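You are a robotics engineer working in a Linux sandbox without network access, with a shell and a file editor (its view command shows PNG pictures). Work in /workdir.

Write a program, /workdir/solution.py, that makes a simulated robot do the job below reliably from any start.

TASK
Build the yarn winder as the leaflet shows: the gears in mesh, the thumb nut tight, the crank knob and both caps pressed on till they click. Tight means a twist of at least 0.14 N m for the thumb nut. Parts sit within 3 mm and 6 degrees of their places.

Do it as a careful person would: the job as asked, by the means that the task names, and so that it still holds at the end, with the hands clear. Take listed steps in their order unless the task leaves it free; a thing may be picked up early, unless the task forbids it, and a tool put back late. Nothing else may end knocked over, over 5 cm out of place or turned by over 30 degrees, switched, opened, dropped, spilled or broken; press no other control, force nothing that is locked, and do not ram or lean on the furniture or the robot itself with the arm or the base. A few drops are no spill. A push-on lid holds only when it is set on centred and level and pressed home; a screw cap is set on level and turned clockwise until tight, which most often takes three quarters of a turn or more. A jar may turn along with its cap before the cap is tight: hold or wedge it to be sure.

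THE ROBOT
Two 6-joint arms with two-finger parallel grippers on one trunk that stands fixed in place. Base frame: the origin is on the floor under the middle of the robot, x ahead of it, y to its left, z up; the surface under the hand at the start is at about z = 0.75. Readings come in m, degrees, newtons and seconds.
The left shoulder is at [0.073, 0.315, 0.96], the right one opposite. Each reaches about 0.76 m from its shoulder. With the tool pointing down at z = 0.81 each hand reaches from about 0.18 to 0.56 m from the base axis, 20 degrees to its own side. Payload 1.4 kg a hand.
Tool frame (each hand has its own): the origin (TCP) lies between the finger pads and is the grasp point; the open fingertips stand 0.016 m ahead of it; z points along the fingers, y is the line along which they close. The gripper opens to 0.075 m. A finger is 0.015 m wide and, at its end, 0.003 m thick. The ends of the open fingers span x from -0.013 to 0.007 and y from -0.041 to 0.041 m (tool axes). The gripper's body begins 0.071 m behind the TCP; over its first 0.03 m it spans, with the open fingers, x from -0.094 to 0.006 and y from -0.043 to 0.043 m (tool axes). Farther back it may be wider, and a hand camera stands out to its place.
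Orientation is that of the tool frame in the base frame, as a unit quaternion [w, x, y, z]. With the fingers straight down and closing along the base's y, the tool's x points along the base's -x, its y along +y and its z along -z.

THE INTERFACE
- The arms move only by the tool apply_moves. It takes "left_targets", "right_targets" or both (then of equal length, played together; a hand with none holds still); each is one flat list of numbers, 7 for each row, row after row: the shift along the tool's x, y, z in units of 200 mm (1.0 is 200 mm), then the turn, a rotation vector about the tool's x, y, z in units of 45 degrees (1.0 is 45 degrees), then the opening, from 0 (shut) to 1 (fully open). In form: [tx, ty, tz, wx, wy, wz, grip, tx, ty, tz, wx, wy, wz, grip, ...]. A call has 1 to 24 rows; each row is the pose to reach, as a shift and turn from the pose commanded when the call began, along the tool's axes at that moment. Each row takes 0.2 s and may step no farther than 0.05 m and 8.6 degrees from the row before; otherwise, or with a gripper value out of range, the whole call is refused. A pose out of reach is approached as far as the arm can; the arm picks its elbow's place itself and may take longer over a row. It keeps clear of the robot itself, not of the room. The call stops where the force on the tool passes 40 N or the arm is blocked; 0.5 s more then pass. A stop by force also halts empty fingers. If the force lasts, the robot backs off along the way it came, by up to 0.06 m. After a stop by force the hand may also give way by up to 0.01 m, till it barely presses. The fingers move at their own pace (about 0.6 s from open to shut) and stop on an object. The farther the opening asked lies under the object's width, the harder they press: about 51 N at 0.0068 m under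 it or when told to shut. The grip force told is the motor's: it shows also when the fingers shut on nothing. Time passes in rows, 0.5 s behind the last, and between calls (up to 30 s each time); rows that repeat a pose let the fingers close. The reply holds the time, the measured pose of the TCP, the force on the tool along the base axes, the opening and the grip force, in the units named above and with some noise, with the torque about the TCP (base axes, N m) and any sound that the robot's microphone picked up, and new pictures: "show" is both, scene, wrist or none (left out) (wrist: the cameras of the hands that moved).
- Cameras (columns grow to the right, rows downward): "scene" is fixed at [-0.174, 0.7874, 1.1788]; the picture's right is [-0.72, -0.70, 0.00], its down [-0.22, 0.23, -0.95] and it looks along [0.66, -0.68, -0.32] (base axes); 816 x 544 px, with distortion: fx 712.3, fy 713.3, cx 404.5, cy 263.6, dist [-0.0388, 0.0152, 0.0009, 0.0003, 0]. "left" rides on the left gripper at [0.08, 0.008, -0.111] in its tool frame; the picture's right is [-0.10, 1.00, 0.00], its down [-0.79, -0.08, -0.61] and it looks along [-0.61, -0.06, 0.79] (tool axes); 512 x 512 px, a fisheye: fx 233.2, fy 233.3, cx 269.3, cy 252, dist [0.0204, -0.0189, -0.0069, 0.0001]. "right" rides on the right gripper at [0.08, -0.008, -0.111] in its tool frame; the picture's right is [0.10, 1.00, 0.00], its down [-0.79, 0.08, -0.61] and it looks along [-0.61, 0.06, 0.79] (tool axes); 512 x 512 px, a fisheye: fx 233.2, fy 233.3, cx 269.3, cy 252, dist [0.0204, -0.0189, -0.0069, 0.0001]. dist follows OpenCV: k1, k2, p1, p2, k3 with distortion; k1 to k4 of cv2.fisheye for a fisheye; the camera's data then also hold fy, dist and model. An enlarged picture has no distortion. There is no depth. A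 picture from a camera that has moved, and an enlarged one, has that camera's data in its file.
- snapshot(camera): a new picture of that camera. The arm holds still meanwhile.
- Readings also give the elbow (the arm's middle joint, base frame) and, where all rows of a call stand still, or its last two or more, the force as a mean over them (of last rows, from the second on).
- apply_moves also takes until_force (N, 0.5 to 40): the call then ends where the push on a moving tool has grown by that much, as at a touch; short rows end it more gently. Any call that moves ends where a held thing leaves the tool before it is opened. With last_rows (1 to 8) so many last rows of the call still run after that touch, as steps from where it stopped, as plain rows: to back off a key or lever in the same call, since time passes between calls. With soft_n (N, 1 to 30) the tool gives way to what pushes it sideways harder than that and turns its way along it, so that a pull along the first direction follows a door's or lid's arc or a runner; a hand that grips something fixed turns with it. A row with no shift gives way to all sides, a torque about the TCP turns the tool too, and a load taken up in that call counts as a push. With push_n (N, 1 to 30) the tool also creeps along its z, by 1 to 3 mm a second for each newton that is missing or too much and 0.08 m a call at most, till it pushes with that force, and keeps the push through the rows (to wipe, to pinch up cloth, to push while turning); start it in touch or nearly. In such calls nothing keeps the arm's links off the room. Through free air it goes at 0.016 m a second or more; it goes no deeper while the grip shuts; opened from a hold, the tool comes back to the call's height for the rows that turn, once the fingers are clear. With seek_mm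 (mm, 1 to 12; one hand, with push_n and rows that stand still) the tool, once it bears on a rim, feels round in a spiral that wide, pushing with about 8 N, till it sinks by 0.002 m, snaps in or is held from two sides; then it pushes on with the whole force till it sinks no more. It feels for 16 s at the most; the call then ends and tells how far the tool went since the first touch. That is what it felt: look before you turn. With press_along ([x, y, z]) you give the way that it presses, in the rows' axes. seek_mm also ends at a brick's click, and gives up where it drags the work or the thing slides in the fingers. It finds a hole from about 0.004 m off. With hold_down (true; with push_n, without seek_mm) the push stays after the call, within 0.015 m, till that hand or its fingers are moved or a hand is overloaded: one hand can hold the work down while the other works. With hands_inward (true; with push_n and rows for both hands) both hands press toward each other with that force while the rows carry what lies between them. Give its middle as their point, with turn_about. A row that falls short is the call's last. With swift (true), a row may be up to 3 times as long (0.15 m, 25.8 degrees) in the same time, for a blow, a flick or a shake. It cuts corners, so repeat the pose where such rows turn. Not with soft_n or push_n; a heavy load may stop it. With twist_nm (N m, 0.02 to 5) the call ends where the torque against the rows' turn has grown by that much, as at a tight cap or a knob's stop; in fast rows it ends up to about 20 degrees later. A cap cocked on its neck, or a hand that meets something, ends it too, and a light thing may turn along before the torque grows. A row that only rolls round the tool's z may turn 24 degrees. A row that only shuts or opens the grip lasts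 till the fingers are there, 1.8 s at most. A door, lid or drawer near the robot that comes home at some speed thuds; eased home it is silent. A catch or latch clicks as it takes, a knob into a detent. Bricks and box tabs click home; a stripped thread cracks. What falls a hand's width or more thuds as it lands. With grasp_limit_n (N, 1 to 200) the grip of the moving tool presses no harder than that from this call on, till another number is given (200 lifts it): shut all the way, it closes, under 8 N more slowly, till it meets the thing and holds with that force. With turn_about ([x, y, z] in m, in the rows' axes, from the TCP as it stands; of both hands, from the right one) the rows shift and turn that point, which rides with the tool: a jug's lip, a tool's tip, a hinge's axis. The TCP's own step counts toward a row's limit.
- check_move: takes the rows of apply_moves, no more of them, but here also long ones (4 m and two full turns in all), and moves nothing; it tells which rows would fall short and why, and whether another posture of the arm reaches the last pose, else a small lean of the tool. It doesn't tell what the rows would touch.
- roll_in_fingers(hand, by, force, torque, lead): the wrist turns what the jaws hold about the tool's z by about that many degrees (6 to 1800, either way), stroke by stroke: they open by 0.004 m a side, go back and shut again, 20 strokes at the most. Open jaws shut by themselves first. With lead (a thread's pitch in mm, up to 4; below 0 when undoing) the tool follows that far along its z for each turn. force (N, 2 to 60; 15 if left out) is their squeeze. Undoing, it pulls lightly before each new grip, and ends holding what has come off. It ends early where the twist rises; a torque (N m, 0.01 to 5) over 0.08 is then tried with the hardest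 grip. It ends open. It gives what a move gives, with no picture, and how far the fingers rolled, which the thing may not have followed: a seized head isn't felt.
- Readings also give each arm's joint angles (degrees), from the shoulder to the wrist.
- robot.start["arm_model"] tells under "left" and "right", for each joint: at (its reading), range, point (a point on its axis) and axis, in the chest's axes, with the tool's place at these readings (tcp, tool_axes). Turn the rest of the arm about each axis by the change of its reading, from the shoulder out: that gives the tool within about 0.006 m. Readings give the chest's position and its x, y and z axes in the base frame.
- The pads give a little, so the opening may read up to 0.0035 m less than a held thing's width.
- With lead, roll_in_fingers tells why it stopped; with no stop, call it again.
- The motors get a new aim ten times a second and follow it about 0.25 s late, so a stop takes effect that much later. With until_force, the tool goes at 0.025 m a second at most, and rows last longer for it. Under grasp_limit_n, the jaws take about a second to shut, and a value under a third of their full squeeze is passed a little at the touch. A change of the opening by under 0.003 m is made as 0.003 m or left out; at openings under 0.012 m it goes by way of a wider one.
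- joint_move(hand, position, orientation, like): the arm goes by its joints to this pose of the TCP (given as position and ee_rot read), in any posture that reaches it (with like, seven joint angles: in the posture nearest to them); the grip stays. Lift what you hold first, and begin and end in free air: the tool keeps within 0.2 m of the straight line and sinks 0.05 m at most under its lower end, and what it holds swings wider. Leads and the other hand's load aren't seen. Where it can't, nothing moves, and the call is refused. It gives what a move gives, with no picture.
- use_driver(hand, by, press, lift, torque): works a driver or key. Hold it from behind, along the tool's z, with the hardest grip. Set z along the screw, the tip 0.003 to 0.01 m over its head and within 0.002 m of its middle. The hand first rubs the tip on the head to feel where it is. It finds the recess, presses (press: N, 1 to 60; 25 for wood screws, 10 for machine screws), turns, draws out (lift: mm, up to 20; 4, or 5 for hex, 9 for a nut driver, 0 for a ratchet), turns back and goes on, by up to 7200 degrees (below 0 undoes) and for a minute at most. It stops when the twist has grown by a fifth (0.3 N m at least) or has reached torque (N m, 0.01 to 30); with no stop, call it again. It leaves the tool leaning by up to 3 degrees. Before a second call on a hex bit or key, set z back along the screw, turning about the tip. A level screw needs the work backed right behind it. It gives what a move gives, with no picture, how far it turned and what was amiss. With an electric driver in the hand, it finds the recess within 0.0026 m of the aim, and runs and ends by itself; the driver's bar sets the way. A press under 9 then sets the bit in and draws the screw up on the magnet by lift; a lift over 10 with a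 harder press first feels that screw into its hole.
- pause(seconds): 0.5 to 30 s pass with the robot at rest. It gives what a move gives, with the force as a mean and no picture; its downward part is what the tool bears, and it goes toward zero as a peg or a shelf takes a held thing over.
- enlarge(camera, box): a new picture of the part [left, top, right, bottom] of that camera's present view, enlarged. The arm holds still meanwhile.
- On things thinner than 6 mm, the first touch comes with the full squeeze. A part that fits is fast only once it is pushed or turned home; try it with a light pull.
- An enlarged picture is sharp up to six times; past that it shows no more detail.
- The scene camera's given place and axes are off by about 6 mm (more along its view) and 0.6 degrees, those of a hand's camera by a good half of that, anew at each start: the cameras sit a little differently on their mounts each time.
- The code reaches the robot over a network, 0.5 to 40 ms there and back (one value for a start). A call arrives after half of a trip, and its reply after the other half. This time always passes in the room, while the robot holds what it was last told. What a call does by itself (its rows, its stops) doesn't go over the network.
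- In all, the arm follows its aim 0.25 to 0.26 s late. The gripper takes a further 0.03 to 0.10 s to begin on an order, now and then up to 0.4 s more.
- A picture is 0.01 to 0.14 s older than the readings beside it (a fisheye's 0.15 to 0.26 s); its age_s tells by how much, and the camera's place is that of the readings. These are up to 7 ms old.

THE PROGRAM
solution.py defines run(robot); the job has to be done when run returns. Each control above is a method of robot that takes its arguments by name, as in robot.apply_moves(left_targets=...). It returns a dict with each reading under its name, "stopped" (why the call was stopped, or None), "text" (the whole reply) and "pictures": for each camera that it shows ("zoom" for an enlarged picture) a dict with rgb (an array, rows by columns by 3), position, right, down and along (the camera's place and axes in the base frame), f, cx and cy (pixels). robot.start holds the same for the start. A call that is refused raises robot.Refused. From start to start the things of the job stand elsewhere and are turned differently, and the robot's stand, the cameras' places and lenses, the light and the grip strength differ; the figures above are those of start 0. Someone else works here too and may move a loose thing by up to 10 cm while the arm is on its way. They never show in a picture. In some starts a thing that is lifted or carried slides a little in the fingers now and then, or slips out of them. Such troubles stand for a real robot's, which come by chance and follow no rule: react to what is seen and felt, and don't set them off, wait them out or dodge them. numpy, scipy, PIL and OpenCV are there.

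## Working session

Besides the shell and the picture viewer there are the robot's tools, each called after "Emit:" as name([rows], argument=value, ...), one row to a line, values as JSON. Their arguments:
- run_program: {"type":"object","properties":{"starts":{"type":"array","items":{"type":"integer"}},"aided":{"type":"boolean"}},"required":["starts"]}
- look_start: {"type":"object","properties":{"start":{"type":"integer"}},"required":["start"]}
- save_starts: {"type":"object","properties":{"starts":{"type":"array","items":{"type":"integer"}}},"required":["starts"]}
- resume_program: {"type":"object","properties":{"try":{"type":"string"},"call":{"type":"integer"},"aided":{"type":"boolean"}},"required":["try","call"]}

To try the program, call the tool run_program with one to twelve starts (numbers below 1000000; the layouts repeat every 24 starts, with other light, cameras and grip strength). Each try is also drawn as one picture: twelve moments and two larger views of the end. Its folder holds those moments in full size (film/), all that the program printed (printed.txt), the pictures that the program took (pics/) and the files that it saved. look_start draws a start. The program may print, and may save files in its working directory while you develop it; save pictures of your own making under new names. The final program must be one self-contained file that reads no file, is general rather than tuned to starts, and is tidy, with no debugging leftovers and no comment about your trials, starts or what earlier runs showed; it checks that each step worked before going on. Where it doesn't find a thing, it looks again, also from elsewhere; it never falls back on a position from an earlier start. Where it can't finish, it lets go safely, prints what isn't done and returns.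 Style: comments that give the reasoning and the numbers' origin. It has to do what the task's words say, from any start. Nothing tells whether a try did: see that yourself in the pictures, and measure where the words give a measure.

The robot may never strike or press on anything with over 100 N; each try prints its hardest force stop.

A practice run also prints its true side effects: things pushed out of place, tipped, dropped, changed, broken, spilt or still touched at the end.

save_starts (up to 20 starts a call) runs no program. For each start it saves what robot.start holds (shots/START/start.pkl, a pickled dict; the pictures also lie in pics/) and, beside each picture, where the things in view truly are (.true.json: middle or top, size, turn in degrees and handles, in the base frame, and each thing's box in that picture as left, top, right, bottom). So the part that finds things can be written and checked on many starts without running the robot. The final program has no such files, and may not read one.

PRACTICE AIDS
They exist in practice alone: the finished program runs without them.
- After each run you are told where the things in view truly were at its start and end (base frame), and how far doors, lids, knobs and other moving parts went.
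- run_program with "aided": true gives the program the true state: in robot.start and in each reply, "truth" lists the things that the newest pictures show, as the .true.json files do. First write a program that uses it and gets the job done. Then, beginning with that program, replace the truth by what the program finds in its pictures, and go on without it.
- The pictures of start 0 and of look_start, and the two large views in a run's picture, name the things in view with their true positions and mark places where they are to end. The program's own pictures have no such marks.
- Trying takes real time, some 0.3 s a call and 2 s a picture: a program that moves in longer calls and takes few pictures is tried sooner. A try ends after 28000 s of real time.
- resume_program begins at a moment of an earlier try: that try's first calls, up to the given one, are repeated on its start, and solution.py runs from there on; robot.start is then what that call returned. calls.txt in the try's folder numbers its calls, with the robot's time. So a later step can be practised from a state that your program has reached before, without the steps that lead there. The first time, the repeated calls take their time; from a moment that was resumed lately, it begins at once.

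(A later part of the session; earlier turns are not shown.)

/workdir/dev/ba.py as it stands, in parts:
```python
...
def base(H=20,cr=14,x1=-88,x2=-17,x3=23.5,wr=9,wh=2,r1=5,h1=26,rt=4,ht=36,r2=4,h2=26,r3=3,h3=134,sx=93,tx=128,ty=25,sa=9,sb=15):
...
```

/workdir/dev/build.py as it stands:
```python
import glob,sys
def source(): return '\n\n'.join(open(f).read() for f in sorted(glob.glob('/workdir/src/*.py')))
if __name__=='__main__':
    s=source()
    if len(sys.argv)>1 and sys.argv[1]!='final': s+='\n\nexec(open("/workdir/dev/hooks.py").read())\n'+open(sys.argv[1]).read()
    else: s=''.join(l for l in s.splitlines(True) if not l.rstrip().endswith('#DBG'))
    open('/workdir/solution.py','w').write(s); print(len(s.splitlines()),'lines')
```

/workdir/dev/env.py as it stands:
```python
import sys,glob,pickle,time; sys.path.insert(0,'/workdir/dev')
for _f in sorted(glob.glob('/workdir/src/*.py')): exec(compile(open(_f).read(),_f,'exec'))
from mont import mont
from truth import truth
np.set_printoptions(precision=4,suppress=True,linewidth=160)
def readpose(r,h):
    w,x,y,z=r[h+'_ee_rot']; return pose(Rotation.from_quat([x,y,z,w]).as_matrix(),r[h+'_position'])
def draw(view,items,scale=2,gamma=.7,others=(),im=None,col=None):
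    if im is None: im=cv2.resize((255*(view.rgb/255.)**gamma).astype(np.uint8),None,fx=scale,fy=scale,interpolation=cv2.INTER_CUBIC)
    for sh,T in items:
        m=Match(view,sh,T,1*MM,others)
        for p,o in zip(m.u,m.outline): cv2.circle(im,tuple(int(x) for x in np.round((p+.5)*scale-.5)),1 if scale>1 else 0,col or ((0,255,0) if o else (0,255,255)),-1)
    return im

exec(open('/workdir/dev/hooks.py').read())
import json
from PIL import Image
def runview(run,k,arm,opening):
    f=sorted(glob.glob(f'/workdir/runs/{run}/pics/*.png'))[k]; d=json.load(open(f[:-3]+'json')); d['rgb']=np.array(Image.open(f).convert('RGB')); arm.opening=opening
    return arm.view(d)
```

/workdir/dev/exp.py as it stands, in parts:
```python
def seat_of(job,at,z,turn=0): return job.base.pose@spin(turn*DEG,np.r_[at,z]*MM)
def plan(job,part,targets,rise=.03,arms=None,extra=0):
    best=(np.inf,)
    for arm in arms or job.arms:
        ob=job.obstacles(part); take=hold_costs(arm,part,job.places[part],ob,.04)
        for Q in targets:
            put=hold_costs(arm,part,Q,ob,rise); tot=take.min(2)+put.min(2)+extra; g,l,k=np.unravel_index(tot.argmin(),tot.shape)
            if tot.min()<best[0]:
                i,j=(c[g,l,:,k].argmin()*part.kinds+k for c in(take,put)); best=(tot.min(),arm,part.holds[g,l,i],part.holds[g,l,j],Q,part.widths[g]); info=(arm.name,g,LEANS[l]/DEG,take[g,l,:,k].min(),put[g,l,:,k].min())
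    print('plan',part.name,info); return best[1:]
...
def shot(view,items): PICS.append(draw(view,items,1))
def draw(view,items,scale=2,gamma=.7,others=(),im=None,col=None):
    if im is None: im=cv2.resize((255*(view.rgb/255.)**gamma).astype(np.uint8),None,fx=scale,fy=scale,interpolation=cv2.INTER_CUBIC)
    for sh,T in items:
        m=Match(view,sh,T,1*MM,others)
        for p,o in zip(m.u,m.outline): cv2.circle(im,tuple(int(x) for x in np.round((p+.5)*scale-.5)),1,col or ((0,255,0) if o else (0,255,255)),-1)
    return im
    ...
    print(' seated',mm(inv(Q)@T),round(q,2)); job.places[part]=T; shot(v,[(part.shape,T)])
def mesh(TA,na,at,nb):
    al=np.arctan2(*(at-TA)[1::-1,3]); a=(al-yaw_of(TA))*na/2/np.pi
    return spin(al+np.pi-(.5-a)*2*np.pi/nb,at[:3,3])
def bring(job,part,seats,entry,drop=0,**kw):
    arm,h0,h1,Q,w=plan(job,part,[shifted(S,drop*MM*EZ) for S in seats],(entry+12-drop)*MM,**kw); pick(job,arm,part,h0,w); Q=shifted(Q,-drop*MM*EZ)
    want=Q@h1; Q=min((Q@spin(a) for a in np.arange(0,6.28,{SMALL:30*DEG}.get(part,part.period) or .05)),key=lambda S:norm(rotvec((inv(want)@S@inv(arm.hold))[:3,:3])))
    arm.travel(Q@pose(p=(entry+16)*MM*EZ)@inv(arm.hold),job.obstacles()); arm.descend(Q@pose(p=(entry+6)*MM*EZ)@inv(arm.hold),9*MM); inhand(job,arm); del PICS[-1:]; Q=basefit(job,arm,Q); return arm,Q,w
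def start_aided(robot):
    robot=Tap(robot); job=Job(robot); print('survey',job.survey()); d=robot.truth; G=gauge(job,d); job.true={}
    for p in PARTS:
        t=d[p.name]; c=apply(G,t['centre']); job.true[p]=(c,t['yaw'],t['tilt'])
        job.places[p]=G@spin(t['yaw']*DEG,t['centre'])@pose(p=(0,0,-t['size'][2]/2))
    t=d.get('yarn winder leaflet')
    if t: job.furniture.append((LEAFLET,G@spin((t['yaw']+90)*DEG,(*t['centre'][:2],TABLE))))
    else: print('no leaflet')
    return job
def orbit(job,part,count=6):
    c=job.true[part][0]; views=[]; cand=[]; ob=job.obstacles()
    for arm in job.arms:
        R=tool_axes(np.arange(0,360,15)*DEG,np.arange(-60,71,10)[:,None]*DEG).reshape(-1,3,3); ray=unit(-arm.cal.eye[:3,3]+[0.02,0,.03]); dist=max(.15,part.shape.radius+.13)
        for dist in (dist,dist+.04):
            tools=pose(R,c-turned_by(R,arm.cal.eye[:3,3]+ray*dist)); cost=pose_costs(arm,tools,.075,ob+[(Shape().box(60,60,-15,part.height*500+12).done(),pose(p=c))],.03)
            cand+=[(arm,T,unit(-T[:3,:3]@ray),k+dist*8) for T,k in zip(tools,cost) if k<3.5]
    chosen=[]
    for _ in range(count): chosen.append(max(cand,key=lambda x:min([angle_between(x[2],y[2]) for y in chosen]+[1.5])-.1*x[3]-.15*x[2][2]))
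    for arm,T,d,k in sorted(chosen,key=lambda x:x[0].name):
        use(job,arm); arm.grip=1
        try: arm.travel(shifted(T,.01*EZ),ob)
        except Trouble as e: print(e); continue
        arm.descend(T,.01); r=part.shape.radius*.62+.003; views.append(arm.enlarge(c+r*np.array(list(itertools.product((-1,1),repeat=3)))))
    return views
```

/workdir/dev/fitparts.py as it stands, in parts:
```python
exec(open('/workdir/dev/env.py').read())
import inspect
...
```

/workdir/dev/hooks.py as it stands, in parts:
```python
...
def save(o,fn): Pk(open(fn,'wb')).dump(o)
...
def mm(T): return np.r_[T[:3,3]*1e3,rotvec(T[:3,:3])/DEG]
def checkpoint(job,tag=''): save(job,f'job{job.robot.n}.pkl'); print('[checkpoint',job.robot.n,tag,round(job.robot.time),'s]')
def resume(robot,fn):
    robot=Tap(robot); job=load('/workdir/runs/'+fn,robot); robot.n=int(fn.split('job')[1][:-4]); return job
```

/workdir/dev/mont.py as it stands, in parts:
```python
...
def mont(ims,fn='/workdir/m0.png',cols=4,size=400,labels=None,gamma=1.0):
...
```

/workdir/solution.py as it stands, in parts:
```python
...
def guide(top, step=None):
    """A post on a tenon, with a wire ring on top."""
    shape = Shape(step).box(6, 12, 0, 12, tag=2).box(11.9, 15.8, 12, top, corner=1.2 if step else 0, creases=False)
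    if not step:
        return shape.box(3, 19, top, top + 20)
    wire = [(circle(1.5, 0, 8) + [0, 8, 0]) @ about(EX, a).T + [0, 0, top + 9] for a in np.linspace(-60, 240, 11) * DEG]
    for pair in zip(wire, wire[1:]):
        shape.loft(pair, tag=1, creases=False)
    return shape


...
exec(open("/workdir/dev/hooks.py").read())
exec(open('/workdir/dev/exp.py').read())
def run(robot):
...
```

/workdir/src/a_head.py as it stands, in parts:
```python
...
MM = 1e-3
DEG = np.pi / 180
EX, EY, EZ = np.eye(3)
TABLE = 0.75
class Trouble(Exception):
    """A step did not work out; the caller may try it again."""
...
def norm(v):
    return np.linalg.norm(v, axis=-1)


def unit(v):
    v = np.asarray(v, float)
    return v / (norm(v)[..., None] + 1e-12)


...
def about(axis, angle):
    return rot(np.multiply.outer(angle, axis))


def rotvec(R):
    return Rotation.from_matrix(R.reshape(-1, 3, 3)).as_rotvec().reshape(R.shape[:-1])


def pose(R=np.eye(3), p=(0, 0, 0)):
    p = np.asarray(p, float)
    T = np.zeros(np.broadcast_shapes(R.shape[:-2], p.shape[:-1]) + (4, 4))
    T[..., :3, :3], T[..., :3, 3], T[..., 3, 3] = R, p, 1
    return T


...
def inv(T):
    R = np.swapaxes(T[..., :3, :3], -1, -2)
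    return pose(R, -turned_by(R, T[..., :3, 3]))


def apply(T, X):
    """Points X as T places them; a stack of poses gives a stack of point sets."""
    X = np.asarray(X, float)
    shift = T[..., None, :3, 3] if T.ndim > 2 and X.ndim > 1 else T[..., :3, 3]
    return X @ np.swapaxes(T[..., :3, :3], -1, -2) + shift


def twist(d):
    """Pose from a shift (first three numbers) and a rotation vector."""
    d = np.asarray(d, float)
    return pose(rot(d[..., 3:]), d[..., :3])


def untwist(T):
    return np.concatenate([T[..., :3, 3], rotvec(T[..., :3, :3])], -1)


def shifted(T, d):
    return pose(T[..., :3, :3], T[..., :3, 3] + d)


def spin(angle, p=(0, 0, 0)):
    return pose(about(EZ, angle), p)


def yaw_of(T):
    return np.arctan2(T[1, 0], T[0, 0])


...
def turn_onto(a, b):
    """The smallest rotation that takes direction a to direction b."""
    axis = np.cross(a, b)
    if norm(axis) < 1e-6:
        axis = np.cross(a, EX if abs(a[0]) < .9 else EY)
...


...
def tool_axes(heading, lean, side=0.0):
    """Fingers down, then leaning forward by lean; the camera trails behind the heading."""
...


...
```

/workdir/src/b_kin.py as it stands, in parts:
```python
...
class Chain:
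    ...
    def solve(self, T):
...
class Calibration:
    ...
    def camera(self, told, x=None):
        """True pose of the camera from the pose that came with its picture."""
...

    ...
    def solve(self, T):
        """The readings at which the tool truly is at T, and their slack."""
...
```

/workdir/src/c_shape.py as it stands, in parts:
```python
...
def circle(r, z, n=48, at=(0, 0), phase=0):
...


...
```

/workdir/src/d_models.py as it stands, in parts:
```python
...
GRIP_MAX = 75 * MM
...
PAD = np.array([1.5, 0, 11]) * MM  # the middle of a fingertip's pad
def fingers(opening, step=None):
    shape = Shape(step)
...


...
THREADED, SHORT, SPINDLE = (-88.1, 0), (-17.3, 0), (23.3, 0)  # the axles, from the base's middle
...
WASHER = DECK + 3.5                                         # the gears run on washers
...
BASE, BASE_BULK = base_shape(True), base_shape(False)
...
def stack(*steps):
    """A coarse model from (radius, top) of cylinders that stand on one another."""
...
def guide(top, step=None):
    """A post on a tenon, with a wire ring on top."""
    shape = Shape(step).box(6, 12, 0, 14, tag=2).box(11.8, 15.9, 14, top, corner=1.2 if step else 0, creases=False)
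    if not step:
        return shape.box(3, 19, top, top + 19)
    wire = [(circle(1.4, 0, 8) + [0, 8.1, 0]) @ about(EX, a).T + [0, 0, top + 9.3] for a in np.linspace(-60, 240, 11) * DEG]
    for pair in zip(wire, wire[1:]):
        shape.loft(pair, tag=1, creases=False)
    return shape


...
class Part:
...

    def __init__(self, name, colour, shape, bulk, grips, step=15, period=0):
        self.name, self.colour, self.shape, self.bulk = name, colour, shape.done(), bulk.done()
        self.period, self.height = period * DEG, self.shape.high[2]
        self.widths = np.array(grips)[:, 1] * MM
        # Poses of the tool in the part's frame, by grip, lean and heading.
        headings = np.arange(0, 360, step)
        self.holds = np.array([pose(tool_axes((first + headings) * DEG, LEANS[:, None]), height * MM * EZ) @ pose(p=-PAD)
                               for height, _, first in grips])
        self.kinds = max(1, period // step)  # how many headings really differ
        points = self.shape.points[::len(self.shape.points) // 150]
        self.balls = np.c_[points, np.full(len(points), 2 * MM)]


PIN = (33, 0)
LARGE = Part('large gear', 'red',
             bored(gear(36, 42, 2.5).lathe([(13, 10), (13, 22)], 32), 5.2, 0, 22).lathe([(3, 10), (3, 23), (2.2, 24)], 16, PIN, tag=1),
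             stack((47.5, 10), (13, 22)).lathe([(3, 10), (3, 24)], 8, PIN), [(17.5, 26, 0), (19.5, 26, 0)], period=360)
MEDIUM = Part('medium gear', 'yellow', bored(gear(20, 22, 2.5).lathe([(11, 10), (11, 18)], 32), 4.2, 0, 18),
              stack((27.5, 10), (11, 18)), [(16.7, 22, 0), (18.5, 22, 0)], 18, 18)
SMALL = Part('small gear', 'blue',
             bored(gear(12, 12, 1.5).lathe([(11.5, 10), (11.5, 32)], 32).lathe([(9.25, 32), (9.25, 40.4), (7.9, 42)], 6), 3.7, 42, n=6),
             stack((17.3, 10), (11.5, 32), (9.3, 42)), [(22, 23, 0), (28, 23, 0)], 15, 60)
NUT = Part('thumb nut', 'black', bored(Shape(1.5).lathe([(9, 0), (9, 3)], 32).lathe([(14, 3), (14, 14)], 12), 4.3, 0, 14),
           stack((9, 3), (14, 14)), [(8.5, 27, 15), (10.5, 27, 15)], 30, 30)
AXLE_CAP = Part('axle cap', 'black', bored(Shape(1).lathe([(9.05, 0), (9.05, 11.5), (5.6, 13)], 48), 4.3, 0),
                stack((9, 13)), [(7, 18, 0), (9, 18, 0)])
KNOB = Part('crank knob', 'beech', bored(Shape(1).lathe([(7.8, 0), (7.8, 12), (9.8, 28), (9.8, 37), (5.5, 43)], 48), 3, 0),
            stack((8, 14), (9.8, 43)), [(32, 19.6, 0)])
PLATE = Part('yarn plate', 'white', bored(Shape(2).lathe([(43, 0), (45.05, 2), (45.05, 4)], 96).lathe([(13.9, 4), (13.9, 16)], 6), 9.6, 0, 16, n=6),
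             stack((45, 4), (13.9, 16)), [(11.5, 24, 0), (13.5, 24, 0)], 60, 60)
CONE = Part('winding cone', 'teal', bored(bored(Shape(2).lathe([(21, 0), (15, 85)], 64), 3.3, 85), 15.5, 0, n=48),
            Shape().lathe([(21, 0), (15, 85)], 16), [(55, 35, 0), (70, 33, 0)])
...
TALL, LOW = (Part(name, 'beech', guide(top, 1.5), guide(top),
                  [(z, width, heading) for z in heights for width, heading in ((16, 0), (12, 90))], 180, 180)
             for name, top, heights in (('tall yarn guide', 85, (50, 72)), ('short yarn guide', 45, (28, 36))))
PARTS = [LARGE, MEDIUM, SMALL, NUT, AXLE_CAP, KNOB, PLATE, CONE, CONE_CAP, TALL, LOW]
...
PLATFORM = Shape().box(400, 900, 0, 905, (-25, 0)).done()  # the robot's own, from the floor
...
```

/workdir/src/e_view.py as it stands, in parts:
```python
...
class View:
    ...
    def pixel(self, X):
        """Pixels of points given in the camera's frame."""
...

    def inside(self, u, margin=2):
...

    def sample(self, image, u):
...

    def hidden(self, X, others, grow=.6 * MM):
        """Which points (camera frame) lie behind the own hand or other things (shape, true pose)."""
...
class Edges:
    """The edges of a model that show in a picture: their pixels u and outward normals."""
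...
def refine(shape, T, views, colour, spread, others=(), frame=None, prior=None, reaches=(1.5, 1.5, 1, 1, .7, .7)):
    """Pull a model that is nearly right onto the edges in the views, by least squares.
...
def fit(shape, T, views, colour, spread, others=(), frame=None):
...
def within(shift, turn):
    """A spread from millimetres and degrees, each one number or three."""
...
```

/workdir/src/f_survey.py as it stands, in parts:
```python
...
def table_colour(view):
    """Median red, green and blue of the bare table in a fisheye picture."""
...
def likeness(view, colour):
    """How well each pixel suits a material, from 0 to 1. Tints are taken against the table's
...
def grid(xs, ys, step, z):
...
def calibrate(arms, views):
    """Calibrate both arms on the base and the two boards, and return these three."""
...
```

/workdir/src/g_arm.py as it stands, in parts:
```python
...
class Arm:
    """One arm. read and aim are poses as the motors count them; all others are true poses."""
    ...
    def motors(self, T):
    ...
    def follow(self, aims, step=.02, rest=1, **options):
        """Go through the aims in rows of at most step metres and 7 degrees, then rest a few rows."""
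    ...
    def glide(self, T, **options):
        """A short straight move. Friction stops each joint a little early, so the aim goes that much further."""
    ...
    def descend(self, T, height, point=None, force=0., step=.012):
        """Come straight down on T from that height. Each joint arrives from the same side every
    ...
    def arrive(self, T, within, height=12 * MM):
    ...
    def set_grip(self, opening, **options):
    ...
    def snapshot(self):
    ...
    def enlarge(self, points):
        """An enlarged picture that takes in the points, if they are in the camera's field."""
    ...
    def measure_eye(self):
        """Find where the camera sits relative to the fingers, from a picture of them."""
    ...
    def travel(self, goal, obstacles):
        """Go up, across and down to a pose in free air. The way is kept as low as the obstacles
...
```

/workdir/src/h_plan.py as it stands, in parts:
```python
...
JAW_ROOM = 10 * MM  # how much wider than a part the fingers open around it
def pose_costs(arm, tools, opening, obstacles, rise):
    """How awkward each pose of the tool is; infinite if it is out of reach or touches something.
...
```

```bash
cd /workdir && export OMP_NUM_THREADS=1
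python3 - <<'E'
s=open('src/d_models.py').read()
s=s.replace("""[(7.8, 0), (7.8, 12), (9.8, 28), (9.8, 37), (5.5, 43)], 48), 3, 0),
            stack((8, 14), (9.8, 43)), [(32, 19.6, 0)])""","""[(8, 0), (8, 14), (9.3, 22), (10.05, 29), (9.95, 37), (6, 43)], 48), 3.3, 0),
            stack((8, 14), (10, 43)), [(31, 20, 0)])""")
s=s.replace("top + 9.3]","top + 8.8]").replace("'tall yarn guide', 85,","'tall yarn guide', 84.7,").replace("'short yarn guide', 45,","'short yarn guide', 44.7,").replace("circle(1.4, 0, 8)","circle(1.5, 0, 8)")
open('src/d_models.py','w').write(s)
s=open('dev/env.py').read(); open('dev/env.py','w').write(s)
E
cat > src/j_job.py <<'E'
# ---------------------------------------------------------------- the job

SURVEY = [  # for the left hand: x, y, z, heading, lean, sideways lean
    (.42, .42, .98, 15, 10, 0), (.48, .30, .97, 0, 25, 0), (.36, .24, .97, -10, 0, 20), (.36, .16, .97, -70, 10, 0),
    (.45, .06, .97, -30, 15, 0), (.40, .10, .97, 20, 15, 0), (.44, .16, .96, -20, 35, -15), (.33, .10, .97, -35, 5, 0)]
PARK = (.28, .47, 1., 30, 5, 0)
HOVER = 35 * MM  # how far above a grasp the hand stops to look


def station(arm, x, y, z, heading, lean, side):
    return pose(tool_axes(arm.side * heading * DEG, lean * DEG, arm.side * side * DEG), (x, arm.side * y, z))


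def corners(shape, T):
    return apply(T, list(itertools.product(*zip(shape.low, shape.high))))


def level(T):
    """The pose turned upright by the least turn."""
    return pose(turn_onto(T[:3, 2], EZ) @ T[:3, :3], T[:3, 3])


def fit_spin(part, T, views, spread, others=(), frame=None):
    """Fit a part whose turn about its own axis is not known: its teeth or flats, then its pin."""
    starts = [0] if not part.pitch else np.arange(-.5, .5, part.pitch / part.repeat / 2) * part.repeat
    fits = [fit(part.shape, T @ spin(angle), views, part.colour, spread, others, frame) for angle in starts]
    T, share = max(fits, key=lambda found: found[1])
    if part is LARGE:
        T = max(T @ spin(np.arange(36) * part.pitch), key=lambda S: pin_seen(S, views, others))
    return T, share


def pin_seen(T, views, others):
    """How much of the large gear's pin shows steel rather than red."""
    total = 0
    for view in views:
        X = apply(inv(view.pose) @ T, np.array([(*PIN, z) for z in range(11, 24, 2)]) * MM)
        u = view.pixel(X)
        clear = view.inside(u) & ~view.hidden(X, others)
        total += (clear * (.6 - view.sample(likeness(view, 'red'), u)) * np.linspace(2, .5, len(X))).sum()
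    return total


class Job:
    def __init__(self, robot):
        self.robot = robot
        self.arms = [Arm(robot, name) for name in ('left', 'right')]
        self.fixtures, self.furniture = [], [(PLATFORM, pose())]
        self.places = {}   # where each loose part lies
        self.mounted = {}  # the parts on the base, in its frame

    def placed(self):
        return {**self.places, **{part: self.base.pose @ T for part, T in self.mounted.items()}}

    def obstacles(self, without=None):
        return ([(fixture.bulk, fixture.pose) for fixture in self.fixtures] + self.furniture
                + [(part.bulk, T) for part, T in self.placed().items() if part is not without])

    def blinds(self, arm, without=None):
        """What may hide something from an arm's camera."""
        things = [(part.bulk, T) for part, T in self.placed().items() if part is not without]
        if arm.part and arm.part is not without:
            things.append((arm.part.bulk, arm.tool @ arm.hold))
        return things + [(fixture.bulk, fixture.pose) for fixture in self.fixtures if fixture is not without]

    def survey(self):
        views = []
        for arm in self.arms:
            arm.follow([station(arm, *PARK)], .035)
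        for arm in self.arms:
            arm.grip, own, mounts = 0, [], []
            for where in SURVEY:
                arm.descend(station(arm, *where), 10 * MM, step=.035)
                own.append(arm.snapshot())
                mounts.append(untwist(inv(arm.read) @ own[-1].told))
            arm.grip = .4
            arm.follow([station(arm, *PARK)], .035, rest=3)
            arm.cal.mount = arm.cal.eye = twist(np.mean(mounts, 0))
            arm.white = np.median([unit(table_colour(view)) for view in own], 0)
            for view in own:
                view.white = arm.white
            views.append(own)
        self.fixtures, quality = calibrate(self.arms, views)
        self.base = self.fixtures[0]
        for arm in self.arms:
            arm.measure_eye()
        self.views = views[0] + views[1]
        return quality

    def move(self, arm, goal, rise=10 * MM):
        """Bring a hand to a pose in free air, with the other one parked."""
        for other in self.arms:
            if other is not arm and norm((other.tool - station(other, *PARK))[:3, 3]) > .08:
                other.travel(station(other, *PARK), self.obstacles())
        arm.travel(shifted(goal, rise * EZ), self.obstacles())
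        arm.descend(goal, rise)

    def sight_base(self, arm, spot):
        """Look at the base around a spot. The arm's error differs from pose to pose by a few
        millimetres, so only what is measured in one and the same pose fits together."""
        spot = apply(self.base.pose, spot)
        views = [arm.enlarge(spot + size * np.array(list(itertools.product((-1, 1), repeat=3)))) for size in (.025, .075)]
        prior = shifted(level(self.base.pose), (TABLE - self.base.pose[2, 3]) * EZ)
        T, share = fit(BASE, prior, views, 'wood', within((3, 3, 1.5), (.15, .15, 1)), self.blinds(arm, self.base), pose(p=spot))
        say(' base', (apply(T @ inv(self.base.pose), spot) - spot) * 1e3, rotvec(T[:3, :3] @ prior[:3, :3].T) / DEG, share); shot(views[0], BASE, T)  #DBG
        if share < .45:
            raise Trouble('the base is not where it was')
        self.base.pose = T
        return views

    def sight_mounted(self, arm, part, views, lift=.3):
        """Measure a part on the base; its axle is known, its turn and perhaps its height are not."""
        T = self.base.pose @ self.mounted[part]
        T, share = fit_spin(part, T, views, within((.4, .4, lift), (.5, .5, max(1, part.pitch / DEG / 5))), self.blinds(arm, part))
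        say(' mounted', part.name, mm(inv(self.base.pose @ self.mounted[part]) @ T), share); shot(views[0], part.shape, T)  #DBG
        return inv(self.base.pose) @ T, share

    def sight_held(self, arm, spread):
        """Measure how the part sits in the fingers."""
        part = arm.part
        view = arm.enlarge(corners(part.bulk, arm.tool @ arm.hold))
        tool = view.pose @ inv(arm.cal.eye)
        T, share = fit(part.shape, tool @ arm.hold, [view], part.colour, spread, frame=tool @ pose(p=PAD))
        say(' held', mm(inv(tool) @ T @ inv(arm.hold)), share); shot(view, part.shape, T)  #DBG
        arm.hold = inv(tool) @ T
        return share

    def take(self, arm, part, hold, width):
        arm.grip = (width + JAW_ROOM) / GRIP_MAX
        T = self.places[part]
        self.move(arm, shifted(T @ hold, HOVER * EZ))
        view = arm.enlarge(corners(part.bulk, T))
        seen, share = fit_spin(part, T, [view], within(2.5, (1, 1, 3)), self.blinds(arm, part))
        say(' lies', mm(inv(T) @ seen), share); shot(view, part.shape, seen)  #DBG
        if part not in (NUT, PLATE, TALL, LOW):
            hold = inv(seen) @ shifted(T @ hold, (seen - T)[:3, 3])
        goal = seen @ hold
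        arm.arrive(goal, 1.5 * MM, HOVER)
        arm.set_grip(0)
        say(' gripped', (arm.tool - goal)[:3, 3] * 1e3, arm.opening * 1e3, width * 1e3)  #DBG
        arm.part, arm.hold = part, inv(arm.tool) @ seen
        del self.places[part]
        arm.glide(shifted(goal, HOVER * EZ), rest=2)
        self.sight_held(arm, within((1.5, 1, 1.5), (1, 2, 3)))

    def peck(self, arm, seat, entry):
        """Dab the part on its peg, each time at the likeliest spot that is left, until it sinks."""
        over = seat @ pose(p=(entry - 1 * MM) * EZ)
        cells = grid((-.005, .0051), (-.005, .0051), .25 * MM, 0)
        # The camera judges distance less well than direction.
        along = unit((arm.tool @ arm.cal.eye - seat)[:3, 3] * [1, 1, 0])
        belief = (1 + ((cells @ along / 1.1e-3) ** 2 + (cells @ np.cross(along, EZ) / .6e-3) ** 2) / 4) ** -3
        trim = np.zeros(3)
        for _ in range(16):
            spot = cells.reshape(-1, 3)[cv2.GaussianBlur(belief, (0, 0), 2).argmax()]
            arm.descend(shifted(over @ inv(arm.hold), spot + trim), 9 * MM, over[:3, 3], 2)
            off = (arm.tool @ arm.hold - over)[:3, 3]
            say('   peck along/side/z', np.array([off @ along, off @ np.cross(along, EZ), off[2] + .001]) * 1e3, said(arm))  #DBG
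            if off[2] < -1.8 * MM:
                return shifted(seat, off * [1, 1, 0])
            trim -= .8 * (off - spot) * [1, 1, 0]
            belief *= 1 - .9 * np.exp(-(norm((cells - off)[..., :2]) / .8e-3) ** 4)
        raise Trouble('the %s does not find its place' % arm.part.name)
E
python3 - <<'E'
s=open('/workdir/src/d_models.py').read()
s=s.replace("grips, step=15, period=0):","grips, step=15, period=0, pitch=0):").replace("self.period, self.height = period * DEG, self.shape.high[2]","self.period, self.pitch, self.height = period * DEG, pitch * DEG, self.shape.high[2]\n        self.repeat = self.pitch if period == 360 else self.period")
s=s.replace("(19.5, 26, 0)], period=360)","(19.5, 26, 0)], 15, 360, 10)").replace("(18.5, 22, 0)], 18, 18)","(18.5, 22, 0)], 18, 18, 18)").replace("(28, 23, 0)], 15, 60)","(28, 23, 0)], 15, 60, 30)").replace("(10.5, 27, 15)], 30, 30)","(10.5, 27, 15)], 30, 30, 30)").replace("(13.5, 24, 0)], 60, 60)","(13.5, 24, 0)], 60, 60, 30)")
open('/workdir/src/d_models.py','w').write(s)
s=open('/workdir/dev/hooks.py').read()
s+='''
PICS=[]
def say(*a): print(*[round(float(x),2) if isinstance(x,(float,np.floating)) else x for x in a])
def said(arm): return ' | '.join(l for l in arm.reply['text'].split('\\n') if not l.startswith(('left','right','chest','time')))
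def draw(view,items,scale=2,gamma=.7,others=(),im=None,col=None):
    if im is None: im=cv2.resize((255*(view.rgb/255.)**gamma).astype(np.uint8),None,fx=scale,fy=scale,interpolation=cv2.INTER_CUBIC)
    for sh,T in items:
        m=Edges(view,sh,T,others)
        for p,o in zip(m.u,m.outline): cv2.circle(im,tuple(int(x) for x in np.round((p+.5)*scale-.5)),1,col or ((0,255,0) if o else (0,255,255)),-1)
    return im
def shot(view,shape,T):
    im=draw(view,[(shape,T)],1)[::-1,::-1]; PICS.append(cv2.resize(im,(400,400),interpolation=cv2.INTER_AREA))
def finish(cols=4,size=400,last=8):
    from mont import mont
    if PICS:
        mont(PICS[-last:],cols=cols,size=size); os.makedirs('ov',exist_ok=True)
        for k,p in enumerate(PICS): cv2.imwrite(f'ov/{k:03}.jpg',p[...,::-1])
'''
open('/workdir/dev/hooks.py','w').write(s)
s=open('/workdir/dev/env.py').read()
s=s[:s.index('def draw(')]+s[s.index("exec(open('/workdir/dev/hooks"):]
open('/workdir/dev/env.py','w').write(s)
s=open('/workdir/dev/exp.py').read()
s=s[s.index('def start_aided'):s.index('def orbit')]+s[s.index('def plan('):s.index('PICS=[]')]+s[s.index('def mesh('):s.index('def bring(')]+'''
def seat_of(at,z,turn=0): return spin(turn*DEG,np.r_[at,z]*MM)
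def where(arm,Q): return mm(inv(Q)@arm.tool@arm.hold)
def press(arm,Q,z,forces,turn=0):
    T=Q@spin(turn*DEG,z*MM*EZ)@inv(arm.hold)
    for F in forces: arm.press(T,Q[:3,3],F); say('   press',F,where(arm,Q),arm.force,said(arm))
def release(job,arm,S,w,rise=.045):
    part=arm.part; arm.set_grip(w+JAW_ROOM); arm.part=None; arm.glide(shifted(arm.tool,rise*EZ),step=.012,rest=2); job.mounted[part]=S
    views=job.sight_base(arm,S[:3,3]+part.height/2*EZ); T,q=job.sight_mounted(arm,part,views[:1] if part not in (LARGE,CONE,TALL,PLATE) else views[1:],4); job.mounted[part]=spin(yaw_of(T),S[:3,3])
def bring(job,part,seats,entry,**kw):
    B=job.base.pose; arm,h0,h1,Q,w=plan(job,part,[B@S for S in seats],(entry+16)*MM,**kw); job.take(arm,part,h0,w)
    want=Q@h1; Q=min((Q@spin(a) for a in np.arange(0,6.28,{SMALL:30*DEG,LARGE:.05}.get(part,part.period) or .05)),key=lambda S:norm(rotvec((inv(want)@S@inv(arm.hold))[:3,:3]))); S=inv(B)@Q
    job.move(arm,Q@pose(p=(entry+6)*MM*EZ)@inv(arm.hold)); job.sight_held(arm,within(.7,1)); job.sight_base(arm,S[:3,3]+entry*MM*EZ*(entry<50))
    return arm,S,job.peck(arm,job.base.pose@S,entry*MM),w
'''
open('/workdir/dev/exp.py','w').write(s)
E
cat > dev/p1.py <<'E'
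exec(open('/workdir/dev/exp.py').read())
def run(robot):
    job=resume(robot,'018_start3/job38.pkl'); robot=job.robot; job.mounted={}
    job.places[KNOB]=pose(about(EZ,-167*DEG)@about(EY,86*DEG),job.true[KNOB][0])@pose(p=(0,0,-.0215)); job.places[PLATE]=job.places[PLATE]@spin(30*DEG)
    try:
        arm,S,Q,w=bring(job,LARGE,[seat_of(THREADED,WASHER,a) for a in (120,180,240)],32.8); press(arm,Q,0,[3]); release(job,arm,S,w)
        arm,S,Q,w=bring(job,MEDIUM,[mesh(job.mounted[LARGE],36,seat_of(SHORT,WASHER),20)],26.6); press(arm,Q,9,[2]); press(arm,Q,0,[3]); release(job,arm,S,w)
        arm,S,Q,w=bring(job,SMALL,[mesh(job.mounted[MEDIUM],20,seat_of(SPINDLE,WASHER),12)],130)
        press(arm,Q,9,[2]); press(arm,Q,0,[3]); release(job,arm,S,w); checkpoint(job)
    finally: finish()
E
python3 dev/build.py dev/p1.py
```

```text
1265 lines
```

Emit:
resume_program(try="018_start3", call=38)

```text
start 3: the program ran to its end; ended at 175 s after 62 calls; force stops 0; side effects: none; picture: runs/019_start3/film.png
truly, at the start (base frame, m): yarn winder base middle [0.506, -0.036, 0.827], turned -53.0 degrees; large gear middle [0.567, 0.285, 0.77], turned -90.0 degrees; medium gear middle [0.493, 0.164, 0.767], turned -87.0 degrees; small gear middle [0.427, 0.173, 0.779], turned 89.0 degrees; yarn plate middle [0.439, -0.412, 0.766], turned 43.0 degrees; winding cone middle [0.592, -0.26, 0.8], turned -36.0 degrees; tall yarn guide middle [0.602, -0.326, 0.814], turned -90.0 degrees; short yarn guide middle [0.602, -0.386, 0.794], turned -90.0 degrees; thumb nut middle [0.419, 0.336, 0.765], turned 3.0 degrees; axle cap middle [0.439, 0.284, 0.764], turned -9.0 degrees; crank knob middle [0.393, 0.286, 0.768], turned 40.0 degrees; cone cap middle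 [0.55, -0.323, 0.764], turned -158.0 degrees; cone board middle [0.507, -0.316, 0.762], turned -90.0 degrees; gear board middle [0.505, 0.245, 0.754], turned -90.0 degrees
truly, at the end (base frame, m): yarn winder base middle [0.505, -0.036, 0.827], turned -53.0 degrees; large gear middle [0.452, 0.034, 0.787], turned 67.0 degrees; medium gear middle [0.495, -0.022, 0.784], turned 83.0 degrees; small gear middle [0.519, -0.055, 0.796], turned 64.0 degrees; yarn plate middle [0.439, -0.412, 0.766], turned 43.0 degrees; winding cone middle [0.592, -0.26, 0.8], turned -36.0 degrees; tall yarn guide middle [0.602, -0.326, 0.814], turned -90.0 degrees; short yarn guide middle [0.602, -0.386, 0.794], turned -90.0 degrees; thumb nut middle [0.419, 0.336, 0.765], turned 3.0 degrees; axle cap middle [0.439, 0.284, 0.764], turned -9.0 degrees; crank knob middle [0.394, 0.285, 0.767], turned -24.0 degrees; cone cap middle [0.55, -0.323, 0.764], turned -158.0 degrees; yarn winder leaflet middle [0.766, -0.096, 0.883], turned -88.0 degrees; cone board middle [0.507, -0.316, 0.762], turned -90.0 degrees; gear board middle [0.505, 0.245, 0.754], turned -90.0 degrees
plan large gear ('left', np.int64(1), np.float64(0.0), np.float64(0.8221638984104701), np.float64(0.6214949055789014))
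 lies [ -2.13   1.13  -0.35  -0.3   -0.11 -79.96] 0.88
 gripped [ 0.27  0.73 -1.03] 24.5 26.0
 held [-0.76  0.07  0.2   0.04  0.15  0.05] 0.87
 held [ 0.05 -0.03  0.02 -0.05 -0.05  0.  ] 0.88
 base [-1.12 -0.88  1.48] [-0.03 -0.04  0.09] 0.88
   peck along/side/z [-1.36  2.33 -7.19] 
   press 3 [ 1.27 -0.5  -0.7   0.09 -0.48  0.01] [ 2.2 -1.   2.7] 
 base [0.22 0.47 0.33] [-0.03 -0.02 -0.02] 0.82
 mounted large gear [ -0.11   0.26  -0.36   0.08  -0.1  109.87] 0.83
plan medium gear ('left', np.int64(1), np.float64(-10.0), np.float64(1.0805999863326003), np.float64(2.078019443491945))
 lies [-1.81  0.56  0.06 -0.07 -0.1   0.06] 0.9
 gripped [0.61 0.61 0.12] 20.6 22.0
 held [-0.83  0.58 -0.13  0.01  0.13  0.  ] 0.91
 held [ 0.07  0.03 -0.14 -0.    0.09  0.02] 0.9
 base [ 0.5   0.05 -0.11] [-0.01 -0.    0.02] 0.83
   peck along/side/z [ -1.64   1.09 -10.47] 
   press 2 [ 0.02 -0.08  4.64  0.21 -0.42  0.09] [ 1.3 -0.7  0.1] 
   press 3 [-0.53  0.28 -1.16 -0.06 -0.18  0.02] [ 1.8 -0.3  2.3] 
 base [-0.81 -1.09  0.24] [-0.02 -0.02 -0.15] 0.81
 mounted medium gear [-0.09  0.24 -0.07  0.02 -0.02  2.73] 0.93
plan small gear ('right', np.int64(1), np.float64(59.99999999999999), np.float64(0.7890781886667901), np.float64(0.8039029919492162))
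 lies [  0.4    0.5   -1.62   0.33   0.07 -29.97] 0.87
 gripped [-0.62  0.33  1.07] 21.3 23.0
 held [-0.34  0.61  0.57  0.1  -0.02  0.28] 0.85
 held [ 0.05  0.03 -0.    0.09 -0.02 -0.12] 0.86
 base [ 0.34  1.56 -1.49] [ 0.1  -0.01 -0.  ] 0.82
   peck along/side/z [ 0.73  0.01 -2.79] 
   press 2 [1.01 0.31 9.46 0.3  0.12 0.04] [2.3 0.1 1.5] 
   press 3 [ 0.45  0.67 -0.87  0.31 -0.08  0.1 ] [2.  1.3 1.6] 
 base [-0.97 -0.94  1.22] [ 0.01 -0.06  0.06] 0.57
 mounted small gear [ 0.15  0.09 -0.52  0.05 -0.01 -0.35] 0.77
[checkpoint 100  175 s]
```

```bash
cd /workdir && export OMP_NUM_THREADS=1 && sed -i 's/return shifted(seat, off \* \[1, 1, 0\])/return shifted(seat, spot)/' src/j_job.py && cat > dev/p1.py <<'E'
exec(open('/workdir/dev/exp.py').read())
def run(robot):
    job=resume(robot,'019_start3/job100.pkl'); robot=job.robot
    try:
        arm,S,Q,w=bring(job,NUT,[seat_of(THREADED,46)],10.3); checkpoint(job); c=arm.cal.chain
        A=np.arange(-240,241,5); T=Q@spin(A*DEG,.008*EZ)@inv(arm.hold); cost=pose_costs(arm,T,.037,job.obstacles(),0.005); ok=cost<4
        lo=hi=48
        while lo>0 and ok[lo-1]: lo-=1
        while hi<96 and ok[hi+1]: hi+=1
        print(A[lo],A[hi]); a=0; z=(arm.tool@arm.hold-Q)[2,3]*1e3; total=0
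        for stroke in range(8):
            while a-30>=A[lo]:
                a-=30; total+=30; arm.press(Q@spin(a*DEG,z*MM*EZ)@inv(arm.hold),Q[:3,3],4); W=mm(inv(Q@spin(a*DEG))@arm.tool@arm.hold); lead=(c.solve(arm.aim)-arm.angles)/DEG
                say(total,W[[0,1,2,5]].round(1),lead[4:],said(arm)); z=W[2]
                if W[5]>1.5: break
            if W[5]>1.5 or total>800: break
            arm.press(Q@spin(a*DEG,z*MM*EZ)@inv(arm.hold),Q[:3,3],0); arm.set_grip(w+JAW_ROOM); b=A[hi]//30*30
            arm.follow([arm.motors(Q@spin(x*DEG,z*MM*EZ)@inv(arm.hold)) for x in np.linspace(a,b,20)]); a=b; arm.glide(Q@spin(a*DEG,z*MM*EZ)@inv(arm.hold)); arm.set_grip(0)
        release(job,arm,S,w)
    finally: finish()
E
python3 dev/build.py dev/p1.py
```

```text
1275 lines
```

Emit:
resume_program(try="019_start3", call=100)

```text
start 3: the program ran to its end; ended at 319 s after 81 calls; force stops 0; side effects: none; picture: runs/020_start3/film.png
truly, at the start (base frame, m): yarn winder base middle [0.506, -0.036, 0.827], turned -53.0 degrees; large gear middle [0.567, 0.285, 0.77], turned -90.0 degrees; medium gear middle [0.493, 0.164, 0.767], turned -87.0 degrees; small gear middle [0.427, 0.173, 0.779], turned 89.0 degrees; yarn plate middle [0.439, -0.412, 0.766], turned 43.0 degrees; winding cone middle [0.592, -0.26, 0.8], turned -36.0 degrees; tall yarn guide middle [0.602, -0.326, 0.814], turned -90.0 degrees; short yarn guide middle [0.602, -0.386, 0.794], turned -90.0 degrees; thumb nut middle [0.419, 0.336, 0.765], turned 3.0 degrees; axle cap middle [0.439, 0.284, 0.764], turned -9.0 degrees; crank knob middle [0.393, 0.286, 0.768], turned 40.0 degrees; cone cap middle [0.55, -0.323, 0.764], turned -158.0 degrees; cone board middle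 [0.507, -0.316, 0.762], turned -90.0 degrees; gear board middle [0.505, 0.245, 0.754], turned -90.0 degrees
truly, at the end (base frame, m): yarn winder base middle [0.505, -0.037, 0.827], turned -53.0 degrees; large gear middle [0.452, 0.033, 0.787], turned 67.0 degrees; medium gear middle [0.495, -0.023, 0.784], turned 83.0 degrees; small gear middle [0.519, -0.055, 0.796], turned 64.0 degrees; yarn plate middle [0.439, -0.412, 0.766], turned 43.0 degrees; winding cone middle [0.592, -0.26, 0.8], turned -36.0 degrees; tall yarn guide middle [0.602, -0.326, 0.814], turned -90.0 degrees; short yarn guide middle [0.602, -0.386, 0.794], turned -90.0 degrees; thumb nut middle [0.452, 0.033, 0.81], turned 69.0 degrees; axle cap middle [0.439, 0.284, 0.764], turned -9.0 degrees; crank knob middle [0.394, 0.285, 0.768], turned -24.0 degrees; cone cap middle [0.55, -0.323, 0.764], turned -158.0 degrees; gear board middle [0.505, 0.245, 0.754], turned -90.0 degrees; yarn winder leaflet middle [0.766, -0.096, 0.883], turned -88.0 degrees; cone board middle [0.507, -0.316, 0.762], turned -90.0 degrees
plan thumb nut ('left', np.int64(1), np.float64(0.0), np.float64(0.569823970855607), np.float64(0.6935982222218963))
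 lies [ 0.59  1.    0.43 -0.02  0.   -0.13] 0.88
 gripped [ 0.07  0.76 -0.61] 25.9 27.0
 held [-0.2   0.67  0.06 -0.04 -0.05  0.08] 0.83
 held [-0.02  0.04  0.05 -0.07 -0.    0.01] 0.85
 base [ 1.04 -0.17  0.18] [-0.01 -0.02 -0.22] 0.87
   peck along/side/z [-0.57  0.53 -1.52] 
[checkpoint 114  202 s]
-75 35
30 [-0.8  0.7  6.4  0.7] [0.99 0.57] 
60 [-1.3 -0.1  6.3  0.5] [0.58 0.42] 
90 [0.8 0.9 5.7 0.5] [0.73 0.42] 
120 [0.4 0.4 5.5 0.7] [1.   0.51] 
150 [ 0.4 -0.2  5.6  0.6] [0.42 0.57] 
180 [0.9 0.8 3.5 0.4] [0.89 0.26] 
210 [-0.3  0.4  3.1  0.6] [1.   0.43] 
240 [-0.4  0.1  3.   0.8] [0.78 0.64] 
270 [0.7 0.9 1.8 0.6] [0.88 0.53] 
300 [0.5 0.6 1.7 0.8] [0.84 0.66] 
330 [0.2 0.5 1.5 0.7] [0.41 0.62] 
360 [ 0.4  1.2 -1.   0.3] [0.94 0.22] 
390 [-0.7  0.5 -1.1  0.8] [1.09 0.65] 
420 [-0.8 -0.4 -1.1  0.7] [0.69 0.62] 
450 [ 1.   1.4 -5.   0.5] [0.69 0.4 ] 
480 [-0.3  0.4 -5.1  0.6] [0.9  0.46] 
510 [-0.8 -0.7 -5.5  0.4] [0.48 0.41] 
540 [ 0.5  1.4 -8.3  0.7] [0.66 0.72] 
570 [ 0.6  0.8 -7.9  0.4] [0.75 0.32] 
600 [ 0.   0.3 -8.   0.4] [0.43 0.31] 
630 [  0.7   1.2 -11.2   0.4] [0.72 0.32] 
660 [  0.3   0.8 -10.8   0.6] [0.83 0.41] 
690 [ -0.2   0.1 -11.4   0.6] [0.48 0.52] 
 base [-0.33 -0.89 -0.15] [ 0.04 -0.   -0.06] 0.87
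 mounted thumb nut [ 0.16 -0.    3.68 -0.01  0.02  0.91] 0.75
```

```bash
cd /workdir && export OMP_NUM_THREADS=1 && cat > dev/p1.py <<'E'
exec(open('/workdir/dev/exp.py').read())
def run(robot):
    job=resume(robot,'020_start3/job114.pkl'); robot=job.robot; arm=job.arms[0]; S=seat_of(THREADED,46); c=arm.cal.chain; H=arm.hold; w=.027
    try:
        Q=job.base.pose@S; Q=Q@spin(yaw_of(inv(Q)@arm.tool@H)); a=0; z=7; total=0; tool=lambda a,z:Q@spin(a*DEG,z*MM*EZ)@inv(H); tight=False
        for stroke in range(40):
            out=[]
            while a-15>=-75:
                a-=15; total+=15; arm.press(tool(a,z),Q[:3,3],3); W=mm(tool(a,z)@inv(tool(a,z))@inv(tool(a,z)@H)@arm.tool@H); out.append(W[5])
                if said(arm): say(said(arm))
                if W[5]>1.5: tight=True; break
            if stroke%3==0 or tight: say(total,W[:3].round(1),np.round(out,1))
            if tight: break
            arm.press(tool(a,z),Q[:3,3],0); arm.set_grip(w+JAW_ROOM); arm.part=None
            arm.follow([arm.motors(tool(x,z+4)) for x in np.linspace(a,30,20)]); a=30; arm.descend(tool(a,z),5*MM)
            if stroke%3==0:
                job.mounted[NUT]=shifted(S,z*MM*EZ); v=job.sight_base(arm,S[:3,3]+.01*EZ); T,q=job.sight_mounted(arm,NUT,v[:1],1.5); z=(T-S)[2,3]*1e3; say('z',z); Q=pose(Q[:3,:3],(job.base.pose@S)[:3,3])
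            arm.set_grip(0)
        checkpoint(job); save((Q,a,z),'nut.pkl')
        for k in range(5):
            a-=2; arm.press(tool(a,z),Q[:3,3],3); say(a,mm(inv(tool(a,z)@H)@arm.tool@H),(c.solve(arm.aim)-arm.angles)/DEG,arm.reply['left_ft_torque'],said(arm))
        job.sight_base(arm,S[:3,3]+.01*EZ)
    finally: finish()
E
python3 dev/build.py dev/p1.py
```

```text
1278 lines
```

Emit:
resume_program(try="020_start3", call=114)

```text
start 3: the program crashed; ended at 538 s after 201 calls; force stops 0; side effects: none; picture: runs/021_start3/film.png
truly, at the start (base frame, m): yarn winder base middle [0.506, -0.036, 0.827], turned -53.0 degrees; large gear middle [0.567, 0.285, 0.77], turned -90.0 degrees; medium gear middle [0.493, 0.164, 0.767], turned -87.0 degrees; small gear middle [0.427, 0.173, 0.779], turned 89.0 degrees; yarn plate middle [0.439, -0.412, 0.766], turned 43.0 degrees; winding cone middle [0.592, -0.26, 0.8], turned -36.0 degrees; tall yarn guide middle [0.602, -0.326, 0.814], turned -90.0 degrees; short yarn guide middle [0.602, -0.386, 0.794], turned -90.0 degrees; thumb nut middle [0.419, 0.336, 0.765], turned 3.0 degrees; axle cap middle [0.439, 0.284, 0.764], turned -9.0 degrees; crank knob middle [0.393, 0.286, 0.768], turned 40.0 degrees; cone cap middle [0.55, -0.323, 0.764], turned -158.0 degrees; cone board middle [0.507, -0.316, 0.762], turned -90.0 degrees; gear board middle [0.505, 0.245, 0.754], turned -90.0 degrees
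truly, at the end (base frame, m): yarn winder base middle [0.509, -0.035, 0.827], turned -54.0 degrees; large gear middle [0.457, 0.036, 0.787], turned 66.0 degrees; medium gear middle [0.499, -0.021, 0.784], turned 82.0 degrees; small gear middle [0.522, -0.054, 0.796], turned 63.0 degrees; yarn plate middle [0.439, -0.412, 0.766], turned 43.0 degrees; winding cone middle [0.592, -0.26, 0.8], turned -36.0 degrees; tall yarn guide middle [0.602, -0.326, 0.814], turned -90.0 degrees; short yarn guide middle [0.602, -0.386, 0.794], turned -90.0 degrees; thumb nut middle [0.458, 0.037, 0.806], turned -168.0 degrees; axle cap middle [0.439, 0.284, 0.764], turned -9.0 degrees; crank knob middle [0.394, 0.285, 0.768], turned -24.0 degrees; cone cap middle [0.55, -0.323, 0.764], turned -158.0 degrees; gear board middle [0.505, 0.245, 0.754], turned -90.0 degrees; yarn winder leaflet middle [0.766, -0.096, 0.883], turned -88.0 degrees; cone board middle [0.507, -0.316, 0.762], turned -90.0 degrees
75 [-1.2 -0.3 -0.8] [0.6 0.6 0.6 0.5 0.7]
 base [ 1.44 -0.09 -0.32] [ 0.01 -0.01 -0.16] 0.85
 mounted thumb nut [  0.05   0.06  -0.78  -0.03  -0.04 -13.83] 0.79
z 6.22
390 [-3.2 -0.4 -1.2] [ 0.3 -0.1  0.2  0.4  0.6  0.8  0.5]
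 base [0.77 0.85 0.08] [ 0.01 -0.01 -0.28] 0.83
 mounted thumb nut [ 0.1   0.02 -1.05 -0.04 -0.04  1.3 ] 0.77
z 5.16
705 [-3.   0.1 -2.1] [0.5 0.4 0.3 0.6 0.7 0.8 1. ]
 base [ 0.79  0.77 -0.09] [ 0.   -0.01 -0.3 ] 0.83
 mounted thumb nut [  0.09   0.06  -1.08  -0.03  -0.03 -13.38] 0.81
z 4.08
1020 [-2.7 -0.7  0.3] [0.4 0.3 0.5 0.5 0.8 0.9 0.9]
 base [ 1.03  0.3  -0.12] [ 0.   -0.02 -0.3 ] 0.83
 mounted thumb nut [-0.06 -0.05 -0.51  0.    0.   -0.18] 0.53
z 3.55
1335 [-2.8  0.9  0.1] [0.4 0.5 0.5 0.6 0.7 1.1 0.7]
 base [ 1.54  1.34 -1.34] [ 0.02  0.01 -0.13] 0.75
 mounted thumb nut [  0.13  -0.1   -0.35   0.01   0.01 -15.06] 0.48
z 2.98
1650 [-2.6 -1.  -2. ] [0.5 0.4 0.6 0.5 0.8 0.9 0.9]
 base [-0.29  1.44 -0.14] [ 0.   -0.    0.02] 0.13
Traceback (most recent call last):
  File "solution.py", line 1272, in run
    job.mounted[NUT]=shifted(S,z*MM*EZ); v=job.sight_base(arm,S[:3,3]+.01*EZ); T,q=job.sight_mounted(arm,NUT,v[:1],1.5); z=(T-S)[2,3]*1e3; say('z',z); Q=pose(Q[:3,:3],(job.base.pose@S)[:3,3])
                                           ~~~~~~~~~~~~~~^^^^^^^^^^^^^^^^^^^^
  File "solution.py", line 1196, in sight_base
    raise Trouble('the base is not where it was')
<run_path>.Trouble: the base is not where it was
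```

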